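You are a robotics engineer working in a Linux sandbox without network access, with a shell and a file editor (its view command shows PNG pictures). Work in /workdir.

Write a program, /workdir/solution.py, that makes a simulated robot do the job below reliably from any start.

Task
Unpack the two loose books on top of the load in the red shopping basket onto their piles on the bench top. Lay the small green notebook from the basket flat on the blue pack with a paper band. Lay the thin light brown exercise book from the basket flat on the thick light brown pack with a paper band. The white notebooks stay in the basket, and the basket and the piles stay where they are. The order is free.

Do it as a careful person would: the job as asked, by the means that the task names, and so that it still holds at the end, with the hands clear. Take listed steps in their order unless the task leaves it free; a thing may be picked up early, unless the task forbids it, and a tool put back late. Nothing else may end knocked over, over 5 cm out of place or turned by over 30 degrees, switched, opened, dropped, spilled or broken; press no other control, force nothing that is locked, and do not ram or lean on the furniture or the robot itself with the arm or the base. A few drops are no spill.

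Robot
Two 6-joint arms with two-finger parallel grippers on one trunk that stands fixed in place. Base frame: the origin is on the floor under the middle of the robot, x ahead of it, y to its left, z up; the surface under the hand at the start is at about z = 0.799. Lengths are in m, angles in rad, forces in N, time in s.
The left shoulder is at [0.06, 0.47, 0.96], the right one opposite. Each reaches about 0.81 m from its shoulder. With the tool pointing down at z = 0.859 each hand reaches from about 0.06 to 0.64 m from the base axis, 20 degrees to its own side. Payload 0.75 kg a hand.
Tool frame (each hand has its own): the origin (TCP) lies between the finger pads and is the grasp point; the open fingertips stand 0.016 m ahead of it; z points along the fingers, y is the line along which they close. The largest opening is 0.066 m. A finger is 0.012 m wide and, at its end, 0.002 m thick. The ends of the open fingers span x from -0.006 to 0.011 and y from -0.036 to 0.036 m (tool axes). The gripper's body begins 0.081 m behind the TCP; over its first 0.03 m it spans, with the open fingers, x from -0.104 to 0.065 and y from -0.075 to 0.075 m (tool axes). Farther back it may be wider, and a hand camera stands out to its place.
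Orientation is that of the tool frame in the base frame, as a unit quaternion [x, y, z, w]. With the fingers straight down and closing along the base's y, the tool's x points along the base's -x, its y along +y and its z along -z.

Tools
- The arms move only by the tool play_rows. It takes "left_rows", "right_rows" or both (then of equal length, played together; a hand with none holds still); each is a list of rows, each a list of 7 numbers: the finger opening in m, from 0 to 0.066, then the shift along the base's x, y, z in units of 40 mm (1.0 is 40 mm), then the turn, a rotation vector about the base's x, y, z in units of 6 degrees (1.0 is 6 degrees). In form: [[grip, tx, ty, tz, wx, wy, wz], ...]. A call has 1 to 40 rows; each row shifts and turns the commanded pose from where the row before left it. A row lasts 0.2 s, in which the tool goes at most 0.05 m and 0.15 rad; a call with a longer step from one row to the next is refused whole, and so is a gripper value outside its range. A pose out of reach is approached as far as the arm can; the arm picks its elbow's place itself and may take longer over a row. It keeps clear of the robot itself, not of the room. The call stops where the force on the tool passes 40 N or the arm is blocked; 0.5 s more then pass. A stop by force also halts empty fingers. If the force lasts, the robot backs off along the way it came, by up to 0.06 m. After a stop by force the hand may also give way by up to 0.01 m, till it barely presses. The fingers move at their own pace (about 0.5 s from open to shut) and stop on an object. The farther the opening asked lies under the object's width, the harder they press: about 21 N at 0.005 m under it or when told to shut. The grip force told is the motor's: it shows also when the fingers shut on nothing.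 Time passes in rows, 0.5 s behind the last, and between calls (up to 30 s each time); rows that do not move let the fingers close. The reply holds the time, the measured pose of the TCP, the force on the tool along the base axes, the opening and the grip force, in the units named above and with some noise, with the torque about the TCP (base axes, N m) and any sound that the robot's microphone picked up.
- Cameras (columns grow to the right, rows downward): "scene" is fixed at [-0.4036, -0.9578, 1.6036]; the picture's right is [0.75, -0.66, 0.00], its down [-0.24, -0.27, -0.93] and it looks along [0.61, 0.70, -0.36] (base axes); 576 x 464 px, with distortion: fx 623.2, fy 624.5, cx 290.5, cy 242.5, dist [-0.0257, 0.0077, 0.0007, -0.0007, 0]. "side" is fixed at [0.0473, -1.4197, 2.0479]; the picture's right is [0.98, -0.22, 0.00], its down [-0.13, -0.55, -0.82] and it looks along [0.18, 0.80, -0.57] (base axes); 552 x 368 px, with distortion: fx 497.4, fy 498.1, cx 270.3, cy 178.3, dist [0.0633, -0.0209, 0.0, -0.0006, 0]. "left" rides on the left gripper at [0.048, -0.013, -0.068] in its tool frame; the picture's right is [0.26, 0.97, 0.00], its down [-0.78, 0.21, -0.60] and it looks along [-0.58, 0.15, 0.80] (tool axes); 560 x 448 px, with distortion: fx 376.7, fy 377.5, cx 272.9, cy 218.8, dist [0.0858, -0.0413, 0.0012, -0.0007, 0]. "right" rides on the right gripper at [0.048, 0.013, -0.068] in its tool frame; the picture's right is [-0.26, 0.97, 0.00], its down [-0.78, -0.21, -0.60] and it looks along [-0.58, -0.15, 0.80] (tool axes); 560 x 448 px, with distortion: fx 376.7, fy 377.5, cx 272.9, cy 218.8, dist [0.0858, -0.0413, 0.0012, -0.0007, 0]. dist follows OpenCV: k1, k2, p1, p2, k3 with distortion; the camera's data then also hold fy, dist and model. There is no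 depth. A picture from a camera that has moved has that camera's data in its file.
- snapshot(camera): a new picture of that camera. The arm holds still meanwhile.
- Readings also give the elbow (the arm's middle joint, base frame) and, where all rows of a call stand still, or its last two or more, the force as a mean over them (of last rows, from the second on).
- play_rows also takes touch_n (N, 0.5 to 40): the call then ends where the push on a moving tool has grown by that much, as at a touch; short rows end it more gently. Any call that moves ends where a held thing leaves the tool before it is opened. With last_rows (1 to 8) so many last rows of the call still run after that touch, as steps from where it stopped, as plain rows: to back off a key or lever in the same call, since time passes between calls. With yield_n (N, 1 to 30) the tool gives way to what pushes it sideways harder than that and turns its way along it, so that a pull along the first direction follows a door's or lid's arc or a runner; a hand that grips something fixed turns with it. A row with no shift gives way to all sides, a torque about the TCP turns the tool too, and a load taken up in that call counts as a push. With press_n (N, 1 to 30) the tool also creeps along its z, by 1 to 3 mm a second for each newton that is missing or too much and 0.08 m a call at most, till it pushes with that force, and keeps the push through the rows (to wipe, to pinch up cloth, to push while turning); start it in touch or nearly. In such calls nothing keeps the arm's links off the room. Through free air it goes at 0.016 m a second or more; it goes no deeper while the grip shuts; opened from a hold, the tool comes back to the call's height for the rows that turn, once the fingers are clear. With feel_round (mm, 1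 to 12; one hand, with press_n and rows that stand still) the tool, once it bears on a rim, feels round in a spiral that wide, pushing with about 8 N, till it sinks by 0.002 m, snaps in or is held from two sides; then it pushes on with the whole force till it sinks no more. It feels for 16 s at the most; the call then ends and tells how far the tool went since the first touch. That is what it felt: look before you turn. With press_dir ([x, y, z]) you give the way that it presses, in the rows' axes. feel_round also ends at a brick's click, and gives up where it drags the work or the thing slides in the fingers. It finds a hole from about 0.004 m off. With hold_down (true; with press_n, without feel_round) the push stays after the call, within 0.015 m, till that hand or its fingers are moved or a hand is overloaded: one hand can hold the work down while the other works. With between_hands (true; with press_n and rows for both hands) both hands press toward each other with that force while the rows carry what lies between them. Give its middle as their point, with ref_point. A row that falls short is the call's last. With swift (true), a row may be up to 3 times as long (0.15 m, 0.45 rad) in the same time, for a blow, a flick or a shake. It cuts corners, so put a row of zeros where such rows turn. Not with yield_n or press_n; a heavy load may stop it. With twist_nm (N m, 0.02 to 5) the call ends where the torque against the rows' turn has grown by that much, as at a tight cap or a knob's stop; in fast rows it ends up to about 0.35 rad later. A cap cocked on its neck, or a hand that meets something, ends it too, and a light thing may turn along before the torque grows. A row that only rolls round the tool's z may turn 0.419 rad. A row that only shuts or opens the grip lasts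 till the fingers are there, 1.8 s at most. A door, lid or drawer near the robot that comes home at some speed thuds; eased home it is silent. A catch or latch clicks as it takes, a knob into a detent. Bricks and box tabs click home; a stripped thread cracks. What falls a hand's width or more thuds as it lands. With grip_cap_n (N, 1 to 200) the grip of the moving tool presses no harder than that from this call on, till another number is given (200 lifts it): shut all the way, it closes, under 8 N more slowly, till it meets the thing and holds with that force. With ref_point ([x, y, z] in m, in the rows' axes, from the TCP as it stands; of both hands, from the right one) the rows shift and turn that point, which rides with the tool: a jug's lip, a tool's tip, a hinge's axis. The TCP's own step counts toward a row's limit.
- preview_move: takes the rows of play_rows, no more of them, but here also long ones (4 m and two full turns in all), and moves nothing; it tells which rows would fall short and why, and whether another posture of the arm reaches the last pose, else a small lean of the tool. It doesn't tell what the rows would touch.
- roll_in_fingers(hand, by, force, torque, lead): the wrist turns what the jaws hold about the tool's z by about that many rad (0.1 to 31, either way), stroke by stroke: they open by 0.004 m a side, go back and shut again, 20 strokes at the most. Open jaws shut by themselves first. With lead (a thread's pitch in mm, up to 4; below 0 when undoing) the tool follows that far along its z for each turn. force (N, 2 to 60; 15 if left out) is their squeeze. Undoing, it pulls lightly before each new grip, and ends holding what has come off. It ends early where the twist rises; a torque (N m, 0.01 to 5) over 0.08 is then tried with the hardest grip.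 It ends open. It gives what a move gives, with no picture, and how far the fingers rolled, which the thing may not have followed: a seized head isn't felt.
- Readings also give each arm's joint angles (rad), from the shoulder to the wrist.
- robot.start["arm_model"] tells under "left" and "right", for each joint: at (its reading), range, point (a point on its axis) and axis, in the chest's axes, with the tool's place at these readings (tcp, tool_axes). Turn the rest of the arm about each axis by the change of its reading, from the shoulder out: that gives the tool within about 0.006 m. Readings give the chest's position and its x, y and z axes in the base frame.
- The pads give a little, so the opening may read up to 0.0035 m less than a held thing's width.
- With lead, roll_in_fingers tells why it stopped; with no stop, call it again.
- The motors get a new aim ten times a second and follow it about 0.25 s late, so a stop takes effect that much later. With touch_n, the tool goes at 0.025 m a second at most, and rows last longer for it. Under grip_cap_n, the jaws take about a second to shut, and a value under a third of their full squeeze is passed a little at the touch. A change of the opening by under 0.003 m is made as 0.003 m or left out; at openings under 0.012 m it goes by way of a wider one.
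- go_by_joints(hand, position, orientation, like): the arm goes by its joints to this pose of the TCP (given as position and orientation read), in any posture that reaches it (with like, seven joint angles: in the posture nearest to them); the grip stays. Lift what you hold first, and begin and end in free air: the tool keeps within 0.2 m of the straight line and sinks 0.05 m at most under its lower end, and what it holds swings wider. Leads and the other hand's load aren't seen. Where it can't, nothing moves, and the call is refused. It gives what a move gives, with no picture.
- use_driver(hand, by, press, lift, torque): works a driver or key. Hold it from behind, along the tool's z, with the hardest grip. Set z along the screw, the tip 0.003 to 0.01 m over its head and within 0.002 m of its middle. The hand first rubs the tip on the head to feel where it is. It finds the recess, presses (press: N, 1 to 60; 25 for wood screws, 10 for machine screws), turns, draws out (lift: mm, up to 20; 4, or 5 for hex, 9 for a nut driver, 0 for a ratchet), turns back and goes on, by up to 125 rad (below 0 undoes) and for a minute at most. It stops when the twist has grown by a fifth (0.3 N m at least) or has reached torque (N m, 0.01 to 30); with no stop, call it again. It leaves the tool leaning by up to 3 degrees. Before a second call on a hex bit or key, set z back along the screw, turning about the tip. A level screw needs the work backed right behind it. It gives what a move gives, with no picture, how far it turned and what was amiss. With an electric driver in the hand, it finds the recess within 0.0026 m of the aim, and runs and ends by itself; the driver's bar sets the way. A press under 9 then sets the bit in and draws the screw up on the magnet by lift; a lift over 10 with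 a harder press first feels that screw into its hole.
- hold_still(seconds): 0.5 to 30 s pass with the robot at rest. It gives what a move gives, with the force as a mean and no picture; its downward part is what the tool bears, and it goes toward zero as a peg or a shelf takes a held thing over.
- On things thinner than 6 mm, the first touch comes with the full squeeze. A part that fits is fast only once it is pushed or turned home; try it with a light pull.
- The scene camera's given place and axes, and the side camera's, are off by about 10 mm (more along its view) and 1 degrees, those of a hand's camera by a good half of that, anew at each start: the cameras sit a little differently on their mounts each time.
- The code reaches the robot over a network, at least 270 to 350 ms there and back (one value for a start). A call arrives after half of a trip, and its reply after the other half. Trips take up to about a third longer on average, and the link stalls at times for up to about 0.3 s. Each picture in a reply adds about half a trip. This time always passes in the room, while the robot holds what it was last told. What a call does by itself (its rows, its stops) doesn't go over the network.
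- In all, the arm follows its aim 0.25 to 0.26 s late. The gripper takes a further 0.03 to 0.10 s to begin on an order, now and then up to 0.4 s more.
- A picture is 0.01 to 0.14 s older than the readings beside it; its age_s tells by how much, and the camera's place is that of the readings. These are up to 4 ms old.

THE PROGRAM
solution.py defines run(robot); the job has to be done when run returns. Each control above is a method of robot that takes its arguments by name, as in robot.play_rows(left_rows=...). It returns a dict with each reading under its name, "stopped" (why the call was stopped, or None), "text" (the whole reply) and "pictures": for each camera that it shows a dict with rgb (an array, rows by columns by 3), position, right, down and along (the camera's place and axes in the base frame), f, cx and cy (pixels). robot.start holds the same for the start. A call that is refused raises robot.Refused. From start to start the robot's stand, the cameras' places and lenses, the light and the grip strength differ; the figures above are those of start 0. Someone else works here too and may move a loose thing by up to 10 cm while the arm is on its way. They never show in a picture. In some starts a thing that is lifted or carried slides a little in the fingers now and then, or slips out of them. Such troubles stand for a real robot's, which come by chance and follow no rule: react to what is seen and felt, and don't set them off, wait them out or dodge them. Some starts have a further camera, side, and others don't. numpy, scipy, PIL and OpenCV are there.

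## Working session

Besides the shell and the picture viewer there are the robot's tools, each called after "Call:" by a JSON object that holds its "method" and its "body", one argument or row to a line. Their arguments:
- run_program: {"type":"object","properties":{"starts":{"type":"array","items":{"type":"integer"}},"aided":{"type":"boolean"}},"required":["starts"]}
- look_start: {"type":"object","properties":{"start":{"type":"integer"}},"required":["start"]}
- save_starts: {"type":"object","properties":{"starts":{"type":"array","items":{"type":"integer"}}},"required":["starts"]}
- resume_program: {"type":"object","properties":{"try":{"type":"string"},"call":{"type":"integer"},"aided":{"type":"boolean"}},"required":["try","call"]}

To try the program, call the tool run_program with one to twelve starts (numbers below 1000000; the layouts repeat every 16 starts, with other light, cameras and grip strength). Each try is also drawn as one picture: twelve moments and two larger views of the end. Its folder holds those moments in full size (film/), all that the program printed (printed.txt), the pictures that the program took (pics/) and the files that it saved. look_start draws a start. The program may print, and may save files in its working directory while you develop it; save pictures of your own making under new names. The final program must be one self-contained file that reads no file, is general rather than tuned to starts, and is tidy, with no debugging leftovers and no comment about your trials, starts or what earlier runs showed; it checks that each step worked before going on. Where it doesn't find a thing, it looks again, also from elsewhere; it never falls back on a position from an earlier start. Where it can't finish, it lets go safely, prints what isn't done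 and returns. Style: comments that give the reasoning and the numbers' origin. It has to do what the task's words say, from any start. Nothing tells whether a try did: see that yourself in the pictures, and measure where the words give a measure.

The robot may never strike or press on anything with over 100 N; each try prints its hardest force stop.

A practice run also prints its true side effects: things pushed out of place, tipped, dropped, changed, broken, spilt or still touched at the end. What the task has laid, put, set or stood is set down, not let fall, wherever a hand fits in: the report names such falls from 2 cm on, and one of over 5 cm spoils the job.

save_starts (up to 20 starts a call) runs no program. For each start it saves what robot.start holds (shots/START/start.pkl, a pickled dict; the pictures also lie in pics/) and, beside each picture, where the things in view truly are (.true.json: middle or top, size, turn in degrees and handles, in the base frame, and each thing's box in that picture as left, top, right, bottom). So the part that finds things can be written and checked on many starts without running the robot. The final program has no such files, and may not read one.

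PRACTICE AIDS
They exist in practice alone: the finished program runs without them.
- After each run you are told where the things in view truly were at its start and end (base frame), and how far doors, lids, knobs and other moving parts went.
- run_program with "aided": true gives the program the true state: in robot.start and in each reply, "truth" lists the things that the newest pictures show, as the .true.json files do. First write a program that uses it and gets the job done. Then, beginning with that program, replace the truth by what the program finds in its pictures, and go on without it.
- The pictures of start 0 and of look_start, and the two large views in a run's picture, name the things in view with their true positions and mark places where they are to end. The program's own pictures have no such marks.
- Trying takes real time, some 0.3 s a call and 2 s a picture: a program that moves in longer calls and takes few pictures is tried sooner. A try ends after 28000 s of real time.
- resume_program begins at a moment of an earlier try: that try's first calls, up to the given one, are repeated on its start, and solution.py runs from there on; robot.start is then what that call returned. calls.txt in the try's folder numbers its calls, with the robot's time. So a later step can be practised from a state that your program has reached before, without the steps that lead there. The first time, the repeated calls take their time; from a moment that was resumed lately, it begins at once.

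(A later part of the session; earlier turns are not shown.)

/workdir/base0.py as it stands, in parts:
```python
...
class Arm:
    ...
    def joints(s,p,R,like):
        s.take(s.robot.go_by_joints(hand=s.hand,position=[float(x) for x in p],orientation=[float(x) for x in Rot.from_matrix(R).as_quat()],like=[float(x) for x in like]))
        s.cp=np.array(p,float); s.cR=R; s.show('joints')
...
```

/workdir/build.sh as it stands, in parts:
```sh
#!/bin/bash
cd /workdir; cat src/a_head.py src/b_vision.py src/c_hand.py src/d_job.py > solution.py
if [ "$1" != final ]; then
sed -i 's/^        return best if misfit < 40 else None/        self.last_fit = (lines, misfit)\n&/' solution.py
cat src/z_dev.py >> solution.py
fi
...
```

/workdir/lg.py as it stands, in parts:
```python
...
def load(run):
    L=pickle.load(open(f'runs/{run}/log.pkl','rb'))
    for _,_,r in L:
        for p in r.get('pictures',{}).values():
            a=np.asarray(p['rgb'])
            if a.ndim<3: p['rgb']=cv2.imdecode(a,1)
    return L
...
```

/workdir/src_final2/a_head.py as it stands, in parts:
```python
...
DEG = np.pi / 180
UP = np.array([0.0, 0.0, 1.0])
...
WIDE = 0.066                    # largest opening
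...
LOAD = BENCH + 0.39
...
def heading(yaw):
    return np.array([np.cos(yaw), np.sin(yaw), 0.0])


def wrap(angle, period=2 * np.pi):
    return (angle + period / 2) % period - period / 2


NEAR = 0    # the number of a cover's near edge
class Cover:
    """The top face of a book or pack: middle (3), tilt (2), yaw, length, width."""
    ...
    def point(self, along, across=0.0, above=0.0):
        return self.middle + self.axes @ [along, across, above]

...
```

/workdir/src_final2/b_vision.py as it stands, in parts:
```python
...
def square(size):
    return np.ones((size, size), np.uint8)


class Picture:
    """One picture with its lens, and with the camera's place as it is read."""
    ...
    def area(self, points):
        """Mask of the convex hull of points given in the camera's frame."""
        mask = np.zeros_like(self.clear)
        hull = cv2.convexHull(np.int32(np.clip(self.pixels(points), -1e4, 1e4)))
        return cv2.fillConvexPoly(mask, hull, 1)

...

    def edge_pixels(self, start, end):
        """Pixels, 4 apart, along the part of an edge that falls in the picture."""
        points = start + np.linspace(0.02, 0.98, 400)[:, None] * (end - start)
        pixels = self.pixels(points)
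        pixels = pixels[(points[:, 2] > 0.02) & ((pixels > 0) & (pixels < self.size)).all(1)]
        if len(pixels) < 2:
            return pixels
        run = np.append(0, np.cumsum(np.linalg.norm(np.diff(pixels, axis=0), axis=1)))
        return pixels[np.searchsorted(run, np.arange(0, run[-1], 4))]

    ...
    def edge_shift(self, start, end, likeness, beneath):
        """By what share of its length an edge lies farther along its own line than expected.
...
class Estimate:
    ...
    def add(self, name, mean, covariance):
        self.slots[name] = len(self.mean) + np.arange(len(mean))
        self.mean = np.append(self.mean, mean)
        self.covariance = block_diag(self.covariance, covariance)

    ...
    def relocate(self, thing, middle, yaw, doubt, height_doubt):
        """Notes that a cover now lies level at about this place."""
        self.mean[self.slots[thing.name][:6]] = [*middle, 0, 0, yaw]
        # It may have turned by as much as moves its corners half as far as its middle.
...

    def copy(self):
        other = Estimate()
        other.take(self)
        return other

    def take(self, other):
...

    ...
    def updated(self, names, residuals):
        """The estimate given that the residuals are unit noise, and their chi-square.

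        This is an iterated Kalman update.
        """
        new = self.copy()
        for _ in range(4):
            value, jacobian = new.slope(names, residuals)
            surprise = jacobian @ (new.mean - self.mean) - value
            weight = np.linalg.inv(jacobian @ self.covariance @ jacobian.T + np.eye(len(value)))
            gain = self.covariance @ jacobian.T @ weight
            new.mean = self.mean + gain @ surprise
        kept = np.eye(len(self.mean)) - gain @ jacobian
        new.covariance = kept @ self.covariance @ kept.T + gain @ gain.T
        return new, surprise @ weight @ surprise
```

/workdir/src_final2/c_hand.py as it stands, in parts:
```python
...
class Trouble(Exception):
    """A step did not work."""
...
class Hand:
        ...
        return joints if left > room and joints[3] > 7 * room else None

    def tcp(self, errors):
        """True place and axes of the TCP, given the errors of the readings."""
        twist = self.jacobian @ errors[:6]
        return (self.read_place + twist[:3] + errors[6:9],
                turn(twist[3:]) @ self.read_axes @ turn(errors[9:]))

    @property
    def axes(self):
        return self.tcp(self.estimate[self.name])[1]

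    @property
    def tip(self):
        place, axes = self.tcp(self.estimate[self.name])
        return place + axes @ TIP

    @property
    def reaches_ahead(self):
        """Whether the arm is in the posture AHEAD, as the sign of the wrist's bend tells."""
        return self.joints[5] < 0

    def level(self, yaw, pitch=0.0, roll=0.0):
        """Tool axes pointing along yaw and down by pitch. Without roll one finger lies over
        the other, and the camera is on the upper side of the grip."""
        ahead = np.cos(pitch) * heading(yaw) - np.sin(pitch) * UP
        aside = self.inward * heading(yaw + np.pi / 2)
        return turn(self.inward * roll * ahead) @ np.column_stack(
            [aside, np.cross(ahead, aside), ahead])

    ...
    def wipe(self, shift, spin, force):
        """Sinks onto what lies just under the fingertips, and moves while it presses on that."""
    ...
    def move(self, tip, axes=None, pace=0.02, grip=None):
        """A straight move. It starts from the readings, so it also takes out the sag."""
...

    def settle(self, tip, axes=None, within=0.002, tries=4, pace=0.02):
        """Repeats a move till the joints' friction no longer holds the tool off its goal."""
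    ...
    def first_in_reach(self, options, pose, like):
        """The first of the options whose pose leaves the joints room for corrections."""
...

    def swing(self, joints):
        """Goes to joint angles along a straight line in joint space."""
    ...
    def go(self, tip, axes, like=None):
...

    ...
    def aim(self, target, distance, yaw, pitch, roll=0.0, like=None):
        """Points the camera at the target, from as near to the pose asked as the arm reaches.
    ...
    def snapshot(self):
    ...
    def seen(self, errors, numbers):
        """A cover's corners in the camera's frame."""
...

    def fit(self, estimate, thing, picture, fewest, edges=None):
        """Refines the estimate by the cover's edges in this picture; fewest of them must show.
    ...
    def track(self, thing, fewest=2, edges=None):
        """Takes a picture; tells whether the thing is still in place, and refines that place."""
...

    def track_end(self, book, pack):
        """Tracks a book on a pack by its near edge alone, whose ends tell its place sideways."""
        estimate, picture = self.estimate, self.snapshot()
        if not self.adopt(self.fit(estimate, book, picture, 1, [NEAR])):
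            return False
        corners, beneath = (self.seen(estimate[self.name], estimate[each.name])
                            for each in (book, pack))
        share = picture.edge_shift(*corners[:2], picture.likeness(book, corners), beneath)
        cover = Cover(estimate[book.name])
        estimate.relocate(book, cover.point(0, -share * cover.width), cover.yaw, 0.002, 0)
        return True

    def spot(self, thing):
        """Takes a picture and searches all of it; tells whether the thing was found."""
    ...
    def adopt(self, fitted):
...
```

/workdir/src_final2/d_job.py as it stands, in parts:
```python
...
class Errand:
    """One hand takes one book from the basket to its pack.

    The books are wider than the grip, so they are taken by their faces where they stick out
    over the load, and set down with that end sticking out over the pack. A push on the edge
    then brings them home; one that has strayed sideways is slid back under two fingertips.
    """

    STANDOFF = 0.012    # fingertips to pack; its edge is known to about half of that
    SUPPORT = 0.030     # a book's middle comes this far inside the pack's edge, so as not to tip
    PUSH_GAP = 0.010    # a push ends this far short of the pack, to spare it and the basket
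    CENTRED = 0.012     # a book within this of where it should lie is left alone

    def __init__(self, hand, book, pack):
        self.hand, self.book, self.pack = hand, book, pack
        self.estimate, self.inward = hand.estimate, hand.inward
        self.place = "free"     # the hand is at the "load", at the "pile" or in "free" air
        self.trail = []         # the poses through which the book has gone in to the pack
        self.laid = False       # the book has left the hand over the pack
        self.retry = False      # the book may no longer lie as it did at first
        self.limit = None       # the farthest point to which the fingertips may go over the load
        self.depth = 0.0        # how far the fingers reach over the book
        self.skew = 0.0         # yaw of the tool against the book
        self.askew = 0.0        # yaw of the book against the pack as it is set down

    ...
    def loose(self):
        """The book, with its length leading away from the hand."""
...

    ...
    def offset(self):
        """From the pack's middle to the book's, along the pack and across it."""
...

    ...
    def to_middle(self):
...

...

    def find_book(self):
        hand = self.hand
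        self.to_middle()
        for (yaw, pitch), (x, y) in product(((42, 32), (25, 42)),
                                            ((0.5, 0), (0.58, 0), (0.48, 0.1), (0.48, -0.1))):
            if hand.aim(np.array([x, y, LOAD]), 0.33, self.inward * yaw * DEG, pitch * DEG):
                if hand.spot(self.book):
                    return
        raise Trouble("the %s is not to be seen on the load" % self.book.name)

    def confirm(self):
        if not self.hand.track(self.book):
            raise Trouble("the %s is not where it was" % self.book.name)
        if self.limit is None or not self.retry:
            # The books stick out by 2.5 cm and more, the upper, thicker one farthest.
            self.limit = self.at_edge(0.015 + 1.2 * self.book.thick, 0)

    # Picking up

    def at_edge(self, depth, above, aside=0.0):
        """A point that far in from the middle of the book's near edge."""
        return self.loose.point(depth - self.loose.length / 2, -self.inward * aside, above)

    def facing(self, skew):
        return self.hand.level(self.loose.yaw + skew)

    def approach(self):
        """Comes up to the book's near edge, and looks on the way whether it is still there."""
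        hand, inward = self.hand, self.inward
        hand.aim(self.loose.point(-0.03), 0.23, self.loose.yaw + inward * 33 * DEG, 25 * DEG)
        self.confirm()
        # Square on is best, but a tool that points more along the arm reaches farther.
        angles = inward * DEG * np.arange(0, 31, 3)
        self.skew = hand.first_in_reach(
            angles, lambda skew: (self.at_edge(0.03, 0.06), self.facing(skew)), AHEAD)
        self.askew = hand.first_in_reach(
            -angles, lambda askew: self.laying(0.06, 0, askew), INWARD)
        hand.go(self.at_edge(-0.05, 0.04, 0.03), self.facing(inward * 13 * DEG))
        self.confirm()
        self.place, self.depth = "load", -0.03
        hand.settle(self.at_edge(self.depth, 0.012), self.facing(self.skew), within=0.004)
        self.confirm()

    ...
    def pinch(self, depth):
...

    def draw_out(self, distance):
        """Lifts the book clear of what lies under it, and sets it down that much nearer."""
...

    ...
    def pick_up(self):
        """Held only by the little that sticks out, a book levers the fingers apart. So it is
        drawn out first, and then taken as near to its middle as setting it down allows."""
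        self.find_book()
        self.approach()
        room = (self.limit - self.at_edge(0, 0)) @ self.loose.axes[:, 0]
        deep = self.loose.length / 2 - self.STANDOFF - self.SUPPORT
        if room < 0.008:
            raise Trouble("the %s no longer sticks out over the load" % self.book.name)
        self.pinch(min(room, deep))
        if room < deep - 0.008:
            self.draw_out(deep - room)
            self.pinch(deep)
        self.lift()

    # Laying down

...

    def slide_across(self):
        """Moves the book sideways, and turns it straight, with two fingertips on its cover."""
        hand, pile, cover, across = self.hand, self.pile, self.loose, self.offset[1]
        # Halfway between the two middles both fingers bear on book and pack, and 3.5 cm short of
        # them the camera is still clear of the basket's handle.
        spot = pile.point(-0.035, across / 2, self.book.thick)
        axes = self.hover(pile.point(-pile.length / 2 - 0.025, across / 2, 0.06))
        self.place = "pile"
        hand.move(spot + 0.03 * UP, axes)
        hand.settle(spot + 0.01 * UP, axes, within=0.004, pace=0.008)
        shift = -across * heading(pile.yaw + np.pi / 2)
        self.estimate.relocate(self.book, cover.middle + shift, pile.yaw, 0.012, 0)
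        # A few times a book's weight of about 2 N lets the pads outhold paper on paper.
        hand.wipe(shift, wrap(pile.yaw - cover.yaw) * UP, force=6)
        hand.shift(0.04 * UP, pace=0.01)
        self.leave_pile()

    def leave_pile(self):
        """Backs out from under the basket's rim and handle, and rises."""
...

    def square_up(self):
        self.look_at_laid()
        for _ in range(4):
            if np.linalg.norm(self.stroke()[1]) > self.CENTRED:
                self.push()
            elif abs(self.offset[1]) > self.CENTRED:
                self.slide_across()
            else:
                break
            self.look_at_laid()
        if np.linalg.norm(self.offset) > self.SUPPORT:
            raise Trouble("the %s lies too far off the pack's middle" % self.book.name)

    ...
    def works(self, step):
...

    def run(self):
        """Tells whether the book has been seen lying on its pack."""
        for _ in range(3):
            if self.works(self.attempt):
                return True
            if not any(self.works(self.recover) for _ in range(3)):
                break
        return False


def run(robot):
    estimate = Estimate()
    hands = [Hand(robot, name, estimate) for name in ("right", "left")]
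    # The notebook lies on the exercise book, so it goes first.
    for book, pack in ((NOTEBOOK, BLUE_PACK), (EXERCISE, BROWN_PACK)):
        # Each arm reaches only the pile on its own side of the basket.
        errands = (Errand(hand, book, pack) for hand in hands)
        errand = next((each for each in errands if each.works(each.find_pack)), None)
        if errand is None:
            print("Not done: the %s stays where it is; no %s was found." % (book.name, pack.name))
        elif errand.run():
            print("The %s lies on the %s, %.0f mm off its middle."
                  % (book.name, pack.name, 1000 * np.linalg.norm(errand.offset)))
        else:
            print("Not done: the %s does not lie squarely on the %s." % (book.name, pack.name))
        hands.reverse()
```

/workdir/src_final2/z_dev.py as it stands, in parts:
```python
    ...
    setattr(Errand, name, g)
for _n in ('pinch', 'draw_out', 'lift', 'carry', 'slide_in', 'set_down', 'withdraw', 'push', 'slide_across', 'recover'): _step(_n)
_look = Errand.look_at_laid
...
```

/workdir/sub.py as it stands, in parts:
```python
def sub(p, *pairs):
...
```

```bash
cd /workdir && python3 - <<'E'
from sub import sub
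sub('src/b_vision.py', ('''    def edge_pixels(self, start, end):
''','''    def filled(self, corners, likeness):
        """The share of what shows within these corners that is like the cover, print aside."""
        inside = cv2.erode(self.area(corners), square(13)) & self.clear
        like = cv2.morphologyEx(np.uint8(likeness > self.EDGE), cv2.MORPH_CLOSE, square(9))
        return (like & inside).sum() / max(inside.sum(), 1)

    def edge_pixels(self, start, end):
'''))
sub('src/c_hand.py', ('''        estimate, picture = self.estimate, self.snapshot()
        if not self.adopt(self.fit(estimate, book, picture, 1, [NEAR])):
            return False
        corners, beneath = (self.seen(estimate[self.name], estimate[each.name])
                            for each in (book, pack))
        share = picture.edge_shift(*corners[:2], picture.likeness(book, corners), beneath)
        cover = Cover(estimate[book.name])
        estimate.relocate(book, cover.point(0, -share * cover.width), cover.yaw, 0.002, 0)
        return True
''','''        picture, was = self.snapshot(), Cover(self.estimate[book.name])
        # It may have been moved by 10 cm, and one search reaches about 2.5 cm either way.
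        for moved in (0, -0.06, -0.03, 0.03, 0.06, 0.09):
            trial = self.estimate.copy()
            trial.relocate(book, was.point(moved), was.yaw, 0.012 * bool(moved), 0)
            trial = self.fit(trial, book, picture, 1, [NEAR])
            if trial is None:
                continue
            errors, cover = trial[self.name], Cover(trial[book.name])
            corners = self.seen(errors, trial[book.name])
            likeness = picture.likeness(book, corners)
            share = picture.edge_shift(*corners[:2], likeness, self.seen(errors, trial[pack.name]))
            trial.relocate(book, cover.point(0, -share * cover.width), cover.yaw, 0.002, 0)
            # Were it the edge of the bare pack, the band would take up a seventh of the area.
            if picture.filled(self.seen(errors, trial[book.name]), likeness) > 0.92:
                return self.adopt(trial)
        return False
'''))
sub('src/d_job.py',
('''        self.limit = None       # the farthest point to which the fingertips may go over the load
''','''        # The books stick out by 2.5 cm and more, the upper, thicker one farthest.
        self.first_room = 0.015 + 1.2 * book.thick
        self.limit = None       # the farthest point to which the fingertips may go over the load
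'''),
('''    @property
    def holding(self):
''','''    @property
    def astray(self):
        """The part of the offset that no push on the near edge undoes."""
        return np.maximum(self.offset, [0, -np.inf])

    @property
    def room(self):
        """How far the fingers can reach under the book before they meet the load."""
        return (self.limit - self.at_edge(0, 0)) @ self.loose.axes[:, 0]

    @property
    def holding(self):
'''),
('''    def find_book(self):
        hand = self.hand
        self.to_middle()
        for (yaw, pitch), (x, y) in product(((42, 32), (25, 42)),
                                            ((0.5, 0), (0.58, 0), (0.48, 0.1), (0.48, -0.1))):
            if hand.aim(np.array([x, y, LOAD]), 0.33, self.inward * yaw * DEG, pitch * DEG):
                if hand.spot(self.book):
                    return
        raise Trouble("the %s is not to be seen on the load" % self.book.name)

    def confirm(self):
        if not self.hand.track(self.book):
            raise Trouble("the %s is not where it was" % self.book.name)
        if self.limit is None or not self.retry:
            # The books stick out by 2.5 cm and more, the upper, thicker one farthest.
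            self.limit = self.at_edge(0.015 + 1.2 * self.book.thick, 0)
''','''    def find_book(self):
        """Searches the load for the book, and bears the find out from closer by."""
        hand, inward = self.hand, self.inward
        self.to_middle()
        for (yaw, pitch), (x, y) in product(((42, 32), (25, 42)),
                                            ((0.5, 0), (0.58, 0), (0.48, 0.1), (0.48, -0.1))):
            if hand.aim(np.array([x, y, LOAD]), 0.33, inward * yaw * DEG, pitch * DEG):
                if hand.spot(self.book):
                    break
        else:
            raise Trouble("the %s is not to be seen on the load" % self.book.name)
        self.note_limit()
        hand.aim(self.loose.point(-0.03), 0.23, self.loose.yaw + inward * 33 * DEG, 25 * DEG)
        self.confirm()

    def confirm(self):
        if not self.hand.track(self.book):
            raise Trouble("the %s is not where it was" % self.book.name)
        self.note_limit()

    def note_limit(self):
        """Where the book lies at first tells where the load under it begins."""
        limit = self.at_edge(self.first_room, 0)
        # Things get moved by 10 cm at the most, so a first sighting 15 cm away was a false one.
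        if self.limit is None or not self.retry or np.linalg.norm(limit - self.limit) > 0.15:
            self.limit = limit
'''),
('''    def approach(self):
        """Comes up to the book's near edge, and looks on the way whether it is still there."""
        hand, inward = self.hand, self.inward
        hand.aim(self.loose.point(-0.03), 0.23, self.loose.yaw + inward * 33 * DEG, 25 * DEG)
        self.confirm()
''','''    def drag(self, tip, axes, shift, spin=0.0):
        """Shifts and turns the book by its cover, which the fingers touch in this pose."""
        hand, cover = self.hand, self.loose
        hand.move(tip + 0.03 * UP, axes)
        hand.settle(tip + 0.01 * UP, axes, within=0.004, pace=0.008)
        self.estimate.relocate(self.book, cover.middle + shift, cover.yaw + spin, 0.012, 0)
        try:
            # A few times a book's weight of about 2 N lets the pads outhold paper on paper.
            hand.wipe(shift, spin * UP, force=6)
        finally:
            hand.shift(0.04 * UP, pace=0.01)

    def slide_out(self):
        """Brings a book that has got too far onto the load back, under the lower fingertip."""
        hand, yaw = self.hand, self.loose.yaw

        def pose(skew, above=0.05):
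            # Pulled near its edge, the book follows straight. At 30 degrees the gripper's body
            # stays 1 cm above the load.
            axes = hand.level(yaw + skew, 30 * DEG)
            return self.at_edge(0.025, above) + self.inward * WIDE / 2 * axes[:, 1], axes

        skew = hand.first_in_reach(self.inward * DEG * np.arange(20, 51, 10), pose, hand.joints)
        hand.go(*pose(skew))
        self.drag(*pose(skew, 0), (self.room - self.first_room) * heading(yaw))

    def approach(self):
        """Comes up to the book's near edge, and looks on the way whether it is still there."""
        hand, inward = self.hand, self.inward
'''),
('''        self.find_book()
        self.approach()
        room = (self.limit - self.at_edge(0, 0)) @ self.loose.axes[:, 0]
        deep = self.loose.length / 2 - self.STANDOFF - self.SUPPORT
        if room < 0.008:
            raise Trouble("the %s no longer sticks out over the load" % self.book.name)
        self.pinch(min(room, deep))
        if room < deep - 0.008:
            self.draw_out(deep - room)
            self.pinch(deep)
''','''        self.find_book()
        if self.room < self.BITE:
            self.slide_out()
            self.find_book()
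        if self.room < self.BITE:
            raise Trouble("the %s does not stick out over the load" % self.book.name)
        self.approach()
        deep = self.loose.length / 2 - self.STANDOFF - self.SUPPORT
        self.pinch(min(self.room, deep))
        if self.room < deep - 0.008:
            self.draw_out(deep - self.room)
            self.pinch(deep)
'''),
('''    STANDOFF = 0.012 ''','''    BITE = 0.010        # the least of a book that the pads get a hold on
    STANDOFF = 0.012 '''),
('''    def slide_across(self):
        """Moves the book sideways, and turns it straight, with two fingertips on its cover."""
        hand, pile, cover, across = self.hand, self.pile, self.loose, self.offset[1]
''','''    def slide_back(self):
        """Brings a book that has gone astray back and straight, under two fingertips."""
        pile, across = self.pile, self.offset[1]
'''),
('''        hand.move(spot + 0.03 * UP, axes)
        hand.settle(spot + 0.01 * UP, axes, within=0.004, pace=0.008)
        shift = -across * heading(pile.yaw + np.pi / 2)
        self.estimate.relocate(self.book, cover.middle + shift, pile.yaw, 0.012, 0)
        # A few times a book's weight of about 2 N lets the pads outhold paper on paper.
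        hand.wipe(shift, wrap(pile.yaw - cover.yaw) * UP, force=6)
        hand.shift(0.04 * UP, pace=0.01)
        self.leave_pile()
''','''        self.drag(spot, axes, -pile.axes[:, :2] @ self.astray, wrap(pile.yaw - self.loose.yaw))
        self.leave_pile()
'''),
('''            elif abs(self.offset[1]) > self.CENTRED:
                self.slide_across()
''','''            elif np.linalg.norm(self.astray) > self.CENTRED:
                self.slide_back()
'''),
('''one that has strayed sideways is slid back under two fingertips.''','''one that goes astray is slid back under two fingertips.'''),
('''        for _ in range(3):
            if self.works(self.attempt):''','''        for _ in range(4):
            if self.works(self.attempt):'''),
)
sub('src/z_dev.py', ("'slide_across'", "'slide_back', 'slide_out'"),
("def run(robot):\n","""_fill = Picture.filled
def _fill2(s, *a):
    r = _fill(s, *a); print('   FILLED %.3f' % r); return r
Picture.filled = _fill2
def run(robot):
"""))
E
cat > src/z_fault4.py <<'E'

# ---- forced moves: the book is shoved onto the load during the approach, and along the pack before the push
_done = set()
_cf = Errand.confirm; _cnt = {}
def _c(s):
    _cnt[s.book.name] = _cnt.get(s.book.name, 0) + 1
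    _cf(s)
    if _cnt[s.book.name] != 1: return
    h, cover = s.hand, s.loose
    rng = np.random.default_rng(int(abs(cover.middle[0]) * 1e6))
    d = rng.uniform(0.03, 0.07); e = rng.uniform(-0.02, 0.02)
    keep = s.estimate[s.book.name].copy(); j = h.joints.copy()
    def pose(skew, above=0.05, more=0):
        axes = h.level(cover.yaw + skew, 28 * DEG)
        return cover.point(-0.02 + more, 0, above) + s.inward * WIDE / 2 * axes[:, 1], axes
    skew = h.first_in_reach(s.inward * DEG * np.arange(20, 61, 10), lambda k: pose(k, 0.04, d), h.joints)
    h.go(*pose(skew)); s.drag(*pose(skew, 0), cover.axes @ [d, e, 0])
    s.estimate.mean[s.estimate.slots[s.book.name]] = keep
    h.swing(j)
    print('FORCED load %.0f %.0f' % (d * 1000, e * 1000))
    raise Trouble('FORCED moved')
Errand.confirm = _c
_pu = Errand.push
def _p(s):
    if s.book.name in _done: return _pu(s)
    _done.add(s.book.name)
    before = s.estimate.copy()
    _pu(s)
    s.estimate.take(before); print('FORCED laid book moved')
    _pu(s)
Errand.push = _p
E
bash build.sh && cat src/z_fault4.py >> solution.py && for r in runs/033_start*; do echo $r; python3 replay.py $(basename $r) >/dev/null 2>&1; grep -E "FILLED" v/replay/out.txt | head -3 | tr '\n' ' '; done
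```

```text
runs/033_start208
   FILLED 1.000    FILLED 1.000    FILLED 1.000 runs/033_start210
   FILLED 1.000    FILLED 1.000    FILLED 1.000 runs/033_start301
   FILLED 1.000    FILLED 1.000    FILLED 1.000 runs/033_start312
   FILLED 1.000    FILLED 1.000    FILLED 1.000 
```

Call:
{"method": "run_program", "body": {
  "starts": [400,404,407],
  "aided": true
}}

```text
start 400: the program ran to its end; ended at 303 s after 189 calls; force stops 0; side effects: none; picture: runs/040_start400/film.png
truly, at the start (base frame, m): small plain notebook middle [0.442, -0.024, 1.189], turned -90.0 degrees; small notebook pack of six middle [0.411, -0.334, 0.924], turned 0.0 degrees; exercise book middle [0.462, -0.023, 1.182], turned -90.0 degrees; exercise book pack of six middle [0.41, 0.296, 0.899], turned -90.0 degrees; notebook pack of five middle [0.431, -0.334, 0.887], turned -90.0 degrees; bench basket pull handle middle [0.53, 0.264, 1.025], turned to -0.0 degrees (shut 0.0, open 140.0); bench basket rear handle middle [0.531, -0.199, 1.161], turned to -0.0 degrees (shut 0.0, open 92.0); notebook pack of five middle [0.431, -0.334, 0.852], turned -90.0 degrees; notebook pack of four middle [0.43, 0.316, 0.859], turned 0.0 degrees; notebook pack of four middle [0.43, 0.366, 0.819], turned 0.0 degrees; bench basket front handle middle [0.53, 0.163, 1.161], turned to -0.0 degrees (shut 0.0, open 92.0); notebook pack of five middle [0.431, -0.334, 0.817], turned -90.0 degrees; bench basket rear left wheel middle [0.383, -0.197, 0.83], turned to -0.0 degrees (shut 0.0, open 360.0)
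truly, at the end (base frame, m): small plain notebook middle [0.409, -0.341, 0.949], turned 0.0 degrees; small notebook pack of six middle [0.411, -0.333, 0.924], turned 0.0 degrees; exercise book middle [0.413, 0.297, 0.922], turned 180.0 degrees; exercise book pack of six middle [0.41, 0.296, 0.899], turned -90.0 degrees; bench basket rear handle middle [0.531, -0.201, 1.161], turned to -0.0 degrees (shut 0.0, open 92.0); bench basket pull handle middle [0.53, 0.263, 1.025], turned to -0.0 degrees (shut 0.0, open 140.0); bench basket front handle middle [0.53, 0.161, 1.161], turned to -0.0 degrees (shut 0.0, open 92.0); notebook pack of five middle [0.431, -0.333, 0.887], turned -90.0 degrees; notebook pack of five middle [0.431, -0.333, 0.852], turned -90.0 degrees; notebook pack of four middle [0.43, 0.316, 0.859], turned 0.0 degrees
truly, parts that move: bench basket pull handle turns from 0 (shut) to 140 (open) degrees: -0 at the start, -0 to -0 on the way, -0 at the end; bench basket rear handle turns from 0 (shut) to 92 (open) degrees: -0 at the start, -0 to -0 on the way, -0 at the end; bench basket front handle turns from 0 (shut) to 92 (open) degrees: -0 at the start, -0 to -0 on the way, -0 at the end; bench basket rear left wheel turns from 0 (shut) to 360 (open) degrees: -0 at the start, -0 to 2.9 on the way, 2.8 at the end; white grid notebook cover turns from 0 (shut) to 180 (open) degrees: -0 at the start, -0 to -0 on the way, -0 at the end; bench basket rear right wheel turns from 0 (shut) to 360 (open) degrees: -0 at the start, -0 to 2.9 on the way, 2.8 at the end; white ruled notebook cover turns from 0 (shut) to 180 (open) degrees: -0 at the start, -0 to -0 on the way, -0 at the end; white ruled notebook cover turns from 0 (shut) to 180 (open) degrees: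 -0 at the start, -0 to -0 on the way, -0 at the end

start 404: the program ran to its end; ended at 290 s after 199 calls; force stops 0; side effects: none; picture: runs/040_start404/film.png
truly, at the start (base frame, m): small plain notebook middle [0.459, -0.027, 1.197], turned -94.0 degrees; small notebook pack of six middle [0.416, -0.34, 0.932], turned -4.0 degrees; exercise book middle [0.487, -0.034, 1.19], turned -94.0 degrees; exercise book pack of six middle [0.455, 0.289, 0.907], turned -94.0 degrees; notebook pack of five middle [0.436, -0.341, 0.894], turned -94.0 degrees; notebook pack of five middle [0.436, -0.341, 0.859], turned -94.0 degrees; bench basket rear handle middle [0.544, -0.214, 1.169], turned to -0.0 degrees (shut 0.0, open 92.0); bench basket pull handle middle [0.573, 0.249, 1.032], turned to -0.0 degrees (shut 0.0, open 140.0); notebook pack of four middle [0.476, 0.308, 0.867], turned -4.0 degrees; notebook pack of five middle [0.436, -0.341, 0.824], turned -94.0 degrees; notebook pack of four middle [0.479, 0.358, 0.827], turned -4.0 degrees; bench basket front handle middle [0.566, 0.148, 1.169], turned to -0.0 degrees (shut 0.0, open 92.0); bench basket rear left wheel middle [0.397, -0.201, 0.838], turned to -0.0 degrees (shut 0.0, open 360.0)
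truly, at the end (base frame, m): small plain notebook middle [0.415, -0.349, 0.957], turned -4.0 degrees; small notebook pack of six middle [0.416, -0.34, 0.932], turned -4.0 degrees; exercise book middle [0.459, 0.29, 0.93], turned 176.0 degrees; exercise book pack of six middle [0.455, 0.289, 0.907], turned -94.0 degrees; bench basket rear handle middle [0.544, -0.214, 1.169], turned to -0.0 degrees (shut 0.0, open 92.0); notebook pack of five middle [0.436, -0.341, 0.894], turned -94.0 degrees; bench basket pull handle middle [0.573, 0.249, 1.032], turned to -0.0 degrees (shut 0.0, open 140.0); bench basket front handle middle [0.566, 0.148, 1.169], turned to -0.0 degrees (shut 0.0, open 92.0); notebook pack of five middle [0.436, -0.341, 0.859], turned -94.0 degrees; notebook pack of four middle [0.476, 0.308, 0.867], turned -4.0 degrees
truly, parts that move: bench basket rear handle turns from 0 (shut) to 92 (open) degrees: -0 at the start, -0 to -0 on the way, -0 at the end; bench basket pull handle turns from 0 (shut) to 140 (open) degrees: -0 at the start, -0 to -0 on the way, -0 at the end; bench basket front handle turns from 0 (shut) to 92 (open) degrees: -0 at the start, -0 to -0 on the way, -0 at the end; bench basket rear left wheel turns from 0 (shut) to 360 (open) degrees: -0 at the start, -0.1 to -0 on the way, -0.1 at the end; white grid notebook cover turns from 0 (shut) to 180 (open) degrees: -0 at the start, -0 to -0 on the way, -0 at the end; white ruled notebook cover turns from 0 (shut) to 180 (open) degrees: -0 at the start, -0 to -0 on the way, -0 at the end; white grid notebook cover turns from 0 (shut) to 180 (open) degrees: -0 at the start, -0 to -0 on the way, -0 at the end; white grid notebook cover turns from 0 (shut) to 180 (open) degrees: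 -0 at the start, -0 to -0 on the way, -0 at the end

start 407: the program ran to its end; ended at 284 s after 198 calls; force stops 0; side effects: none; picture: runs/040_start407/film.png
truly, at the start (base frame, m): small plain notebook middle [0.467, -0.032, 1.189], turned -92.0 degrees; small notebook pack of six middle [0.433, -0.346, 0.923], turned -2.0 degrees; exercise book middle [0.498, -0.028, 1.181], turned -92.0 degrees; exercise book pack of six middle [0.454, 0.284, 0.898], turned -92.0 degrees; notebook pack of five middle [0.453, -0.346, 0.885], turned -92.0 degrees; bench basket rear handle middle [0.557, -0.216, 1.16], turned to -0.0 degrees (shut 0.0, open 92.0); notebook pack of five middle [0.453, -0.346, 0.85], turned -92.0 degrees; bench basket pull handle middle [0.572, 0.247, 1.023], turned to -0.0 degrees (shut 0.0, open 140.0); notebook pack of four middle [0.474, 0.303, 0.858], turned -2.0 degrees; notebook pack of five middle [0.453, -0.346, 0.815], turned -92.0 degrees; notebook pack of four middle [0.476, 0.353, 0.818], turned -2.0 degrees; bench basket front handle middle [0.569, 0.146, 1.16], turned to -0.0 degrees (shut 0.0, open 92.0)
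truly, at the end (base frame, m): small plain notebook middle [0.432, -0.355, 0.948], turned -2.0 degrees; small notebook pack of six middle [0.433, -0.346, 0.923], turned -2.0 degrees; exercise book middle [0.457, 0.283, 0.921], turned 177.0 degrees; exercise book pack of six middle [0.454, 0.284, 0.898], turned -92.0 degrees; bench basket rear handle middle [0.557, -0.216, 1.16], turned to -0.0 degrees (shut 0.0, open 92.0); notebook pack of five middle [0.453, -0.346, 0.885], turned -92.0 degrees; bench basket pull handle middle [0.572, 0.247, 1.023], turned to -0.0 degrees (shut 0.0, open 140.0); bench basket front handle middle [0.569, 0.146, 1.16], turned to -0.0 degrees (shut 0.0, open 92.0); notebook pack of five middle [0.453, -0.346, 0.85], turned -92.0 degrees
truly, parts that move: bench basket rear handle turns from 0 (shut) to 92 (open) degrees: -0 at the start, -0 to -0 on the way, -0 at the end; bench basket pull handle turns from 0 (shut) to 140 (open) degrees: -0 at the start, -0 to -0 on the way, -0 at the end; bench basket front handle turns from 0 (shut) to 92 (open) degrees: -0 at the start, -0 to -0 on the way, -0 at the end; white grid notebook cover turns from 0 (shut) to 180 (open) degrees: -0 at the start, -0 to -0 on the way, -0 at the end; white ruled notebook cover turns from 0 (shut) to 180 (open) degrees: -0 at the start, -0 to -0 on the way, -0 at the end; white grid notebook cover turns from 0 (shut) to 180 (open) degrees: -0 at the start, -0 to -0 on the way, -0 at the end; white grid notebook cover turns from 0 (shut) to 180 (open) degrees: -0 at the start, -0 to -0 on the way, -0 at the end; white ruled notebook cover turns from 0 (shut) to 180 (open) degrees: -0 at the start, -0 to -0 on the way, -0 at the end
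```

```bash
cd /workdir && for d in runs/040_start*; do echo == $d; grep -vE "fit . (blue|brown)" $d/out.txt | cut -c1-130; done | head -150
```

```text
== runs/040_start400
   #13 fit r green ok e0123 chi 0 434 -20 1193 yaw 0.1 210x150 T 442 -24 top 1195 yaw 0 tilt 0 L210
   #15 fit r green ok e0123 chi 1 434 -20 1195 yaw 0.0 209x149 T 442 -24 top 1195 yaw 0 tilt 0 L210
FORCED load 39 -2
Trouble: FORCED moved.
   #23 refused it found no way there; nothing moved
recover #27 t47 r [ 340. -469. 1247.] open 0.0659 T 399 -21 top 1195 yaw 9 tilt 0 L210 
   #40 fit r green FAIL e0123 chi 88 721 -249 1224 yaw -1.6 209x149 T 399 -21 top 1195 yaw 9 tilt 0 L210
   #40 fit r green FAIL e0123 chi 61 754 3 1093 yaw -90.0 209x149 T 399 -21 top 1195 yaw 9 tilt 0 L210
   #40 fit r green ok e123 chi 0 390 -18 1195 yaw 9.2 209x149 T 399 -21 top 1195 yaw 9 tilt 0 L210
   #42 fit r green ok e0123 chi 1 391 -18 1195 yaw 9.1 209x149 T 399 -21 top 1195 yaw 9 tilt 0 L210
   #44 fit r green ok e012 chi 1 391 -18 1195 yaw 8.9 209x149 T 399 -21 top 1195 yaw 9 tilt 0 L210
   #46 fit r green ok e012 chi 0 391 -18 1194 yaw 8.9 210x150 T 399 -21 top 1195 yaw 9 tilt 0 L210
pinch #54 t87 r [ 350.  -23. 1192.] open 0.0094 T 399 -20 top 1199 yaw 9 tilt 1 L210 rel [-5. -0. 49.] -0
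lift #57 t91 r [ 351.  -19. 1254.] open 0.0094 T 400 -17 top 1260 yaw 9 tilt 1 L210 rel [-5. -0. 49.] -0
   #59 refused it found no way there; nothing moved
carry #62 t100 r [ 341. -469. 1245.] open 0.0094 T 370 -436 top 1250 yaw 55 tilt 1 L210 rel [-5. -1. 44.] 0
slide_in #68 t111 r [ 405. -447.  966.] open 0.0094 T 409 -406 top 972 yaw 90 tilt 1 L210 rel [-4. -1. 41.] 0
set_down #71 t116 r [ 407. -448.  961.] open 0.046 T 410 -407 top 954 yaw 90 tilt 0 L210 
withdraw #74 t122 r [ 398. -554. 1013.] open 0.0659 T 410 -407 top 954 yaw 90 tilt 0 L210 
   #76 fit r green ok e0123 chi 8 406 -406 953 yaw 90.5 208x150 T 410 -407 top 954 yaw 90 tilt 0 L210
   OFFSET green [-75.  -1.] yaw 0
   #78 fit r green ok e0 chi 0 406 -406 953 yaw 90.4 209x150 T 410 -407 top 954 yaw 90 tilt 0 L210
push #84 t138 r [ 410. -472.  995.] open 0.0659 T 409 -341 top 954 yaw 90 tilt 0 L210 
FORCED laid book moved
   #86 fit r green FAIL e chi -1 406 -406 953 yaw 90.5 208x150 T 409 -341 top 954 yaw 90 tilt 0 L210
TROUBLE in push the green notebook's edge is not before the fingers
push #87 t140 r [ 404. -534.  978.] open 0.0659 T 409 -341 top 954 yaw 90 tilt 0 L210 
Trouble: the green notebook's edge is not before the fingers.
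recover #90 t145 r [ 345. -474. 1243.] open 0.0659 T 409 -341 top 954 yaw 90 tilt 0 L210 
   #92 fit r green FAIL e chi -1 406 -406 953 yaw 90.5 208x150 T 409 -341 top 954 yaw 90 tilt 0 L210
   #93 fit r green FAIL e chi -1 406 -406 953 yaw 90.5 208x150 T 409 -341 top 954 yaw 90 tilt 0 L210
   #93 fit r green FAIL e chi -1 407 -466 953 yaw 90.5 208x150 T 409 -341 top 954 yaw 90 tilt 0 L210
   #93 fit r green FAIL e chi -1 407 -436 953 yaw 90.5 208x150 T 409 -341 top 954 yaw 90 tilt 0 L210
   #93 fit r green FAIL e chi -1 406 -376 953 yaw 90.5 208x150 T 409 -341 top 954 yaw 90 tilt 0 L210
   #93 fit r green ok e0 chi 0 406 -341 953 yaw 90.8 208x150 T 409 -341 top 954 yaw 90 tilt 0 L210
   FILLED 1.000
   OFFSET green [-10.  -1.] yaw 1
The green notebook lies on the blue pack, 10 mm off its middle.
   #107 fit l exerc ok e0123 chi 0 476 -17 1178 yaw 0.7 184x180 T 463 -25 top 1185 yaw 0 tilt 0 L179
   #109 fit l exerc ok e0123 chi 4 469 -16 1186 yaw 1.2 177x175 T 463 -25 top 1185 yaw 0 tilt 0 L179
Trouble: the left arm does not reach.
recover #113 t183 l [ 341.  468. 1246.] open 0.0659 T 463 -25 top 1185 yaw 0 tilt 0 L179 
   #126 fit l exerc ok e0123 chi 1 467 -16 1185 yaw 1.0 178x175 T 463 -25 top 1185 yaw 0 tilt 0 L179
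   #128 fit l exerc ok e0123 chi 4 468 -16 1186 yaw 1.5 177x175 T 463 -25 top 1185 yaw 0 tilt 0 L179
   #130 fit l exerc ok e023 chi 2 468 -16 1186 yaw 1.2 177x175 T 463 -25 top 1185 yaw 0 tilt 0 L179
   #132 fit l exerc ok e023 chi 2 468 -17 1187 yaw 1.1 177x174 T 463 -25 top 1185 yaw 0 tilt 0 L179
pinch #138 t220 l [ 401.  -19. 1188.] open 0.0047 T 464 -25 top 1190 yaw 0 tilt 2 L179 rel [ 8.  3. 63.] -1
draw_out #143 t227 l [ 376.  -17. 1184.] open 0.0047 T 439 -23 top 1185 yaw 0 tilt 0 L179 rel [ 8.  2. 63.] -1
pinch #148 t234 l [ 401.  -18. 1187.] open 0.0047 T 439 -24 top 1189 yaw 0 tilt 1 L179 rel [ 7.  3. 38.] -1
lift #151 t238 l [ 402.  -19. 1245.] open 0.0047 T 440 -25 top 1248 yaw 1 tilt 1 L179 rel [ 7.  2. 37.] -0
   #153 refused it found no way there; nothing moved
carry #156 t248 l [ 341.  469. 1245.] open 0.0047 T 368 429 top 1252 yaw -55 tilt 1 L179 rel [ 1. -1. 48.] -0
slide_in #162 t258 l [408. 392. 939.] open 0.0047 T 413 342 top 943 yaw -90 tilt 1 L179 rel [-4. -1. 50.] -1
set_down #165 t264 l [410. 390. 932.] open 0.0413 T 413 340 top 924 yaw -90 tilt 0 L179 
withdraw #168 t269 l [422. 478. 984.] open 0.0659 T 413 340 top 924 yaw -90 tilt 0 L179 
   #170 fit l exerc ok e0 chi 0 410 348 922 yaw -89.2 177x174 T 413 340 top 924 yaw -90 tilt 0 L179
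   FILLED 1.000
   OFFSET exerc [-43.   3.] yaw 0
   #172 fit l exerc ok e0 chi 0 412 348 922 yaw -89.4 177x174 T 413 340 top 924 yaw -90 tilt 0 L179
push #178 t285 l [414. 419. 968.] open 0.0659 T 413 297 top 924 yaw 270 tilt 0 L179 
FORCED laid book moved
   #180 fit l exerc ok e0 chi 10 412 359 926 yaw -89.0 178x175 T 413 297 top 924 yaw 270 tilt 0 L179
push #186 t298 l [413. 422. 967.] open 0.0659 T 413 297 top 924 yaw 270 tilt 0 L179 
   #188 fit l exerc ok e0 chi 0 409 314 926 yaw -89.6 178x175 T 413 297 top 924 yaw 270 tilt 0 L179
   FILLED 1.000
   OFFSET exerc [-8.  0.] yaw -0
The exercise book lies on the brown pack, 8 mm off its middle.
== runs/040_start404
   #13 fit r green ok e0123 chi 0 460 -22 1201 yaw -2.9 210x150 T 459 -27 top 1203 yaw -4 tilt 0 L210
   #15 fit r green ok e0123 chi 3 458 -22 1200 yaw -2.8 209x150 T 459 -27 top 1203 yaw -4 tilt 0 L210
Trouble: the right arm does not reach.
   #17 refused it found no way there; nothing moved
recover #21 t32 r [ 340. -469. 1246.] open 0.066 T 459 -27 top 1203 yaw -4 tilt 0 L210 
   #34 fit r green ok e0123 chi 0 458 -22 1201 yaw -3.2 209x150 T 459 -27 top 1203 yaw -4 tilt 0 L210
   #36 fit r green ok e0123 chi 3 457 -23 1200 yaw -3.0 208x150 T 459 -27 top 1203 yaw -4 tilt 0 L210
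   #38 fit r green ok e012 chi 2 457 -23 1201 yaw -3.1 208x150 T 459 -27 top 1203 yaw -4 tilt 0 L210
   #40 fit r green ok e012 chi 1 457 -23 1201 yaw -3.1 208x150 T 459 -27 top 1203 yaw -4 tilt 0 L210
pinch #47 t67 r [ 381.  -18. 1200.] open 0.0096 T 459 -27 top 1206 yaw -4 tilt 1 L210 rel [-4.  0. 79.] -1
draw_out #53 t76 r [ 345.  -17. 1197.] open 0.0096 T 424 -25 top 1203 yaw -4 tilt 0 L210 rel [-4.  1. 79.] -1
pinch #58 t82 r [ 381.  -16. 1200.] open 0.0096 T 424 -24 top 1207 yaw -4 tilt 1 L210 rel [-5.  0. 44.] -1
lift #61 t86 r [ 382.  -13. 1254.] open 0.0096 T 425 -21 top 1262 yaw -3 tilt 1 L210 rel [-6.  0. 43.] -0
   #63 refused it found no way there; nothing moved
carry #66 t95 r [ 341. -469. 1245.] open 0.0096 T 362 -441 top 1253 yaw 54 tilt 1 L210 rel [-1. -0. 35.] -1
slide_in #72 t105 r [ 411. -450.  974.] open 0.0096 T 411 -414 top 980 yaw 86 tilt 1 L210 rel [ 2. -0. 36.] -1
set_down #75 t110 r [ 411. -449.  968.] open 0.0462 T 411 -413 top 962 yaw 86 tilt 0 L210 
withdraw #78 t115 r [ 403. -555. 1025.] open 0.066 T 411 -413 top 962 yaw 86 tilt 0 L210 
   #80 fit r green ok e0123 chi 5 414 -409 962 yaw 87.4 207x150 T 411 -413 top 962 yaw 86 tilt 0 L210
   OFFSET green [-73.  -0.] yaw 0
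   #82 fit r green ok e0 chi 0 414 -408 962 yaw 87.3 207x150 T 411 -413 top 962 yaw 86 tilt 0 L210
push #88 t131 r [ 415. -474. 1002.] open 0.066 T 415 -349 top 962 yaw 86 tilt 0 L210 
FORCED laid book moved
   #90 fit r green FAIL e chi -1 414 -409 962 yaw 87.4 207x150 T 415 -349 top 962 yaw 86 tilt 0 L210
TROUBLE in push the green notebook's edge is not before the fingers
push #91 t132 r [ 404. -535.  986.] open 0.066 T 415 -349 top 962 yaw 86 tilt 0 L210 
Trouble: the green notebook's edge is not before the fingers.
recover #94 t137 r [ 345. -474. 1244.] open 0.066 T 415 -349 top 962 yaw 86 tilt 0 L210 
   #96 fit r green FAIL e chi -1 414 -409 962 yaw 87.4 207x150 T 415 -349 top 962 yaw 86 tilt 0 L210
   #97 fit r green FAIL e chi -1 414 -409 962 yaw 87.4 207x150 T 415 -349 top 962 yaw 86 tilt 0 L210
   #97 fit r green FAIL e chi -1 411 -468 962 yaw 87.4 207x150 T 415 -349 top 962 yaw 86 tilt 0 L210
   #97 fit r green FAIL e chi -1 412 -438 962 yaw 87.4 207x150 T 415 -349 top 962 yaw 86 tilt 0 L210
   #97 fit r green FAIL e chi -1 415 -379 962 yaw 87.4 207x150 T 415 -349 top 962 yaw 86 tilt 0 L210
   #97 fit r green ok e0 chi 0 417 -345 962 yaw 86.8 207x150 T 415 -349 top 962 yaw 86 tilt 0 L210
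   FILLED 0.996
   OFFSET green [-10.   0.] yaw -0
The green notebook lies on the blue pack, 10 mm off its middle.
   #111 fit l exerc ok e0123 chi 0 481 -40 1191 yaw -4.2 184x181 T 488 -33 top 1193 yaw -4 tilt 0 L185
   #113 fit l exerc ok e0123 chi 0 482 -40 1192 yaw -4.3 185x181 T 488 -33 top 1193 yaw -4 tilt 0 L185
Trouble: the left arm does not reach.
   #115 refused it found no way there; nothing moved
   #117 refused it found no way there; nothing moved
recover #121 t176 l [ 340.  469. 1246.] open 0.066 T 488 -33 top 1193 yaw -4 tilt 0 L185 
   #134 fit l exerc ok e0123 chi 0 483 -39 1192 yaw -4.2 185x181 T 488 -33 top 1193 yaw -4 tilt 0 L185
   #136 fit l exerc ok e0123 chi 0 483 -40 1192 yaw -4.2 185x181 T 488 -33 top 1193 yaw -4 tilt 0 L185
   #138 fit l exerc ok e023 chi 1 482 -40 1192 yaw -4.3 185x181 T 488 -33 top 1193 yaw -4 tilt 0 L185
   #140 fit l exerc ok e023 chi 1 483 -40 1192 yaw -4.2 186x181 T 488 -33 top 1193 yaw -4 tilt 0 L185
pinch #147 t211 l [ 411.  -38. 1194.] open 0.0047 T 488 -35 top 1198 yaw -4 tilt 1 L185 rel [-9.  2. 76.] 1
draw_out #152 t218 l [ 381.  -31. 1191.] open 0.0047 T 457 -29 top 1194 yaw -4 tilt 0 L185 rel [-8.  0. 76.] 0
pinch #157 t224 l [ 412.  -35. 1194.] open 0.0047 T 458 -29 top 1198 yaw -4 tilt 1 L185 rel [-9.  1. 46.] 0
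lift #160 t228 l [ 413.  -41. 1249.] open 0.0047 T 459 -36 top 1253 yaw -4 tilt 1 L185 rel [-9.  1. 46.] 1
   #162 refused it found no way there; nothing moved
carry #165 t237 l [ 340.  469. 1245.] open 0.0047 T 367 443 top 1250 yaw -54 tilt 1 L185 rel [-7.  0. 36.] 1
slide_in #171 t247 l [460. 370. 944.] open 0.0047 T 462 334 top 948 yaw 266 tilt 1 L185 rel [-5. -1. 36.] 0
set_down #174 t252 l [461. 370. 942.] open 0.0412 T 463 333 top 932 yaw 266 tilt 0 L185 
withdraw #177 t257 l [474. 464. 992.] open 0.066 T 463 333 top 932 yaw 266 tilt 0 L185 
   #179 fit l exerc ok e0 chi 0 458 328 929 yaw -94.5 186x181 T 463 333 top 932 yaw 266 tilt 0 L185
   FILLED 1.000
   OFFSET exerc [-43.   3.] yaw -0
   #181 fit l exerc ok e0 chi 0 460 328 929 yaw -94.3 186x181 T 463 333 top 932 yaw 266 tilt 0 L185
push #187 t272 l [466. 401. 975.] open 0.066 T 459 290 top 932 yaw 266 tilt 0 L185 
FORCED laid book moved
   #189 fit l exerc ok e0 chi 8 461 338 932 yaw -94.0 186x181 T 459 290 top 932 yaw 266 tilt 0 L185
push #196 t285 l [466. 405. 974.] open 0.066 T 459 290 top 932 yaw 266 tilt 0 L185 
   #198 fit l exerc ok e0 chi 0 454 293 931 yaw -94.5 186x181 T 459 290 top 932 yaw 266 tilt 0 L185
   FILLED 1.000
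   OFFSET exerc [-7.  2.] yaw -0
The exercise book lies on the brown pack, 7 mm off its middle.
== runs/040_start407
   #13 fit r green ok e0123 chi 0 460 -27 1191 yaw -1.7 210x150 T 467 -32 top 1194 yaw -2 tilt 0 L210
   #15 fit r green ok e0123 chi 1 459 -27 1193 yaw -1.8 209x149 T 467 -32 top 1194 yaw -2 tilt 0 L210
Trouble: the right arm does not reach.
   #17 refused it found no way there; nothing moved
recover #21 t31 r [ 341. -469. 1246.] open 0.0661 T 467 -32 top 1194 yaw -2 tilt 0 L210 
   #34 fit r green ok e0123 chi 1 458 -26 1194 yaw -1.5 209x149 T 467 -32 top 1194 yaw -2 tilt 0 L210
   #36 fit r green ok e0123 chi 0 459 -26 1194 yaw -1.5 209x149 T 467 -32 top 1194 yaw -2 tilt 0 L210
   #38 fit r green ok e012 chi 1 459 -26 1194 yaw -1.3 210x150 T 467 -32 top 1194 yaw -2 tilt 0 L210
   #40 fit r green ok e012 chi 1 459 -26 1194 yaw -1.3 210x150 T 467 -32 top 1194 yaw -2 tilt 0 L210
pinch #46 t65 r [ 383.  -23. 1192.] open 0.0095 T 467 -31 top 1198 yaw -2 tilt 1 L210 rel [-6. -1. 85.] -1
draw_out #51 t72 r [ 345.  -25. 1189.] open 0.0095 T 429 -31 top 1195 yaw -2 tilt 0 L210 rel [-5. -0. 84.] -1
pinch #56 t78 r [ 381.  -23. 1192.] open 0.0095 T 430 -30 top 1198 yaw -2 tilt 1 L210 rel [-7. -0. 49.] -1
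```

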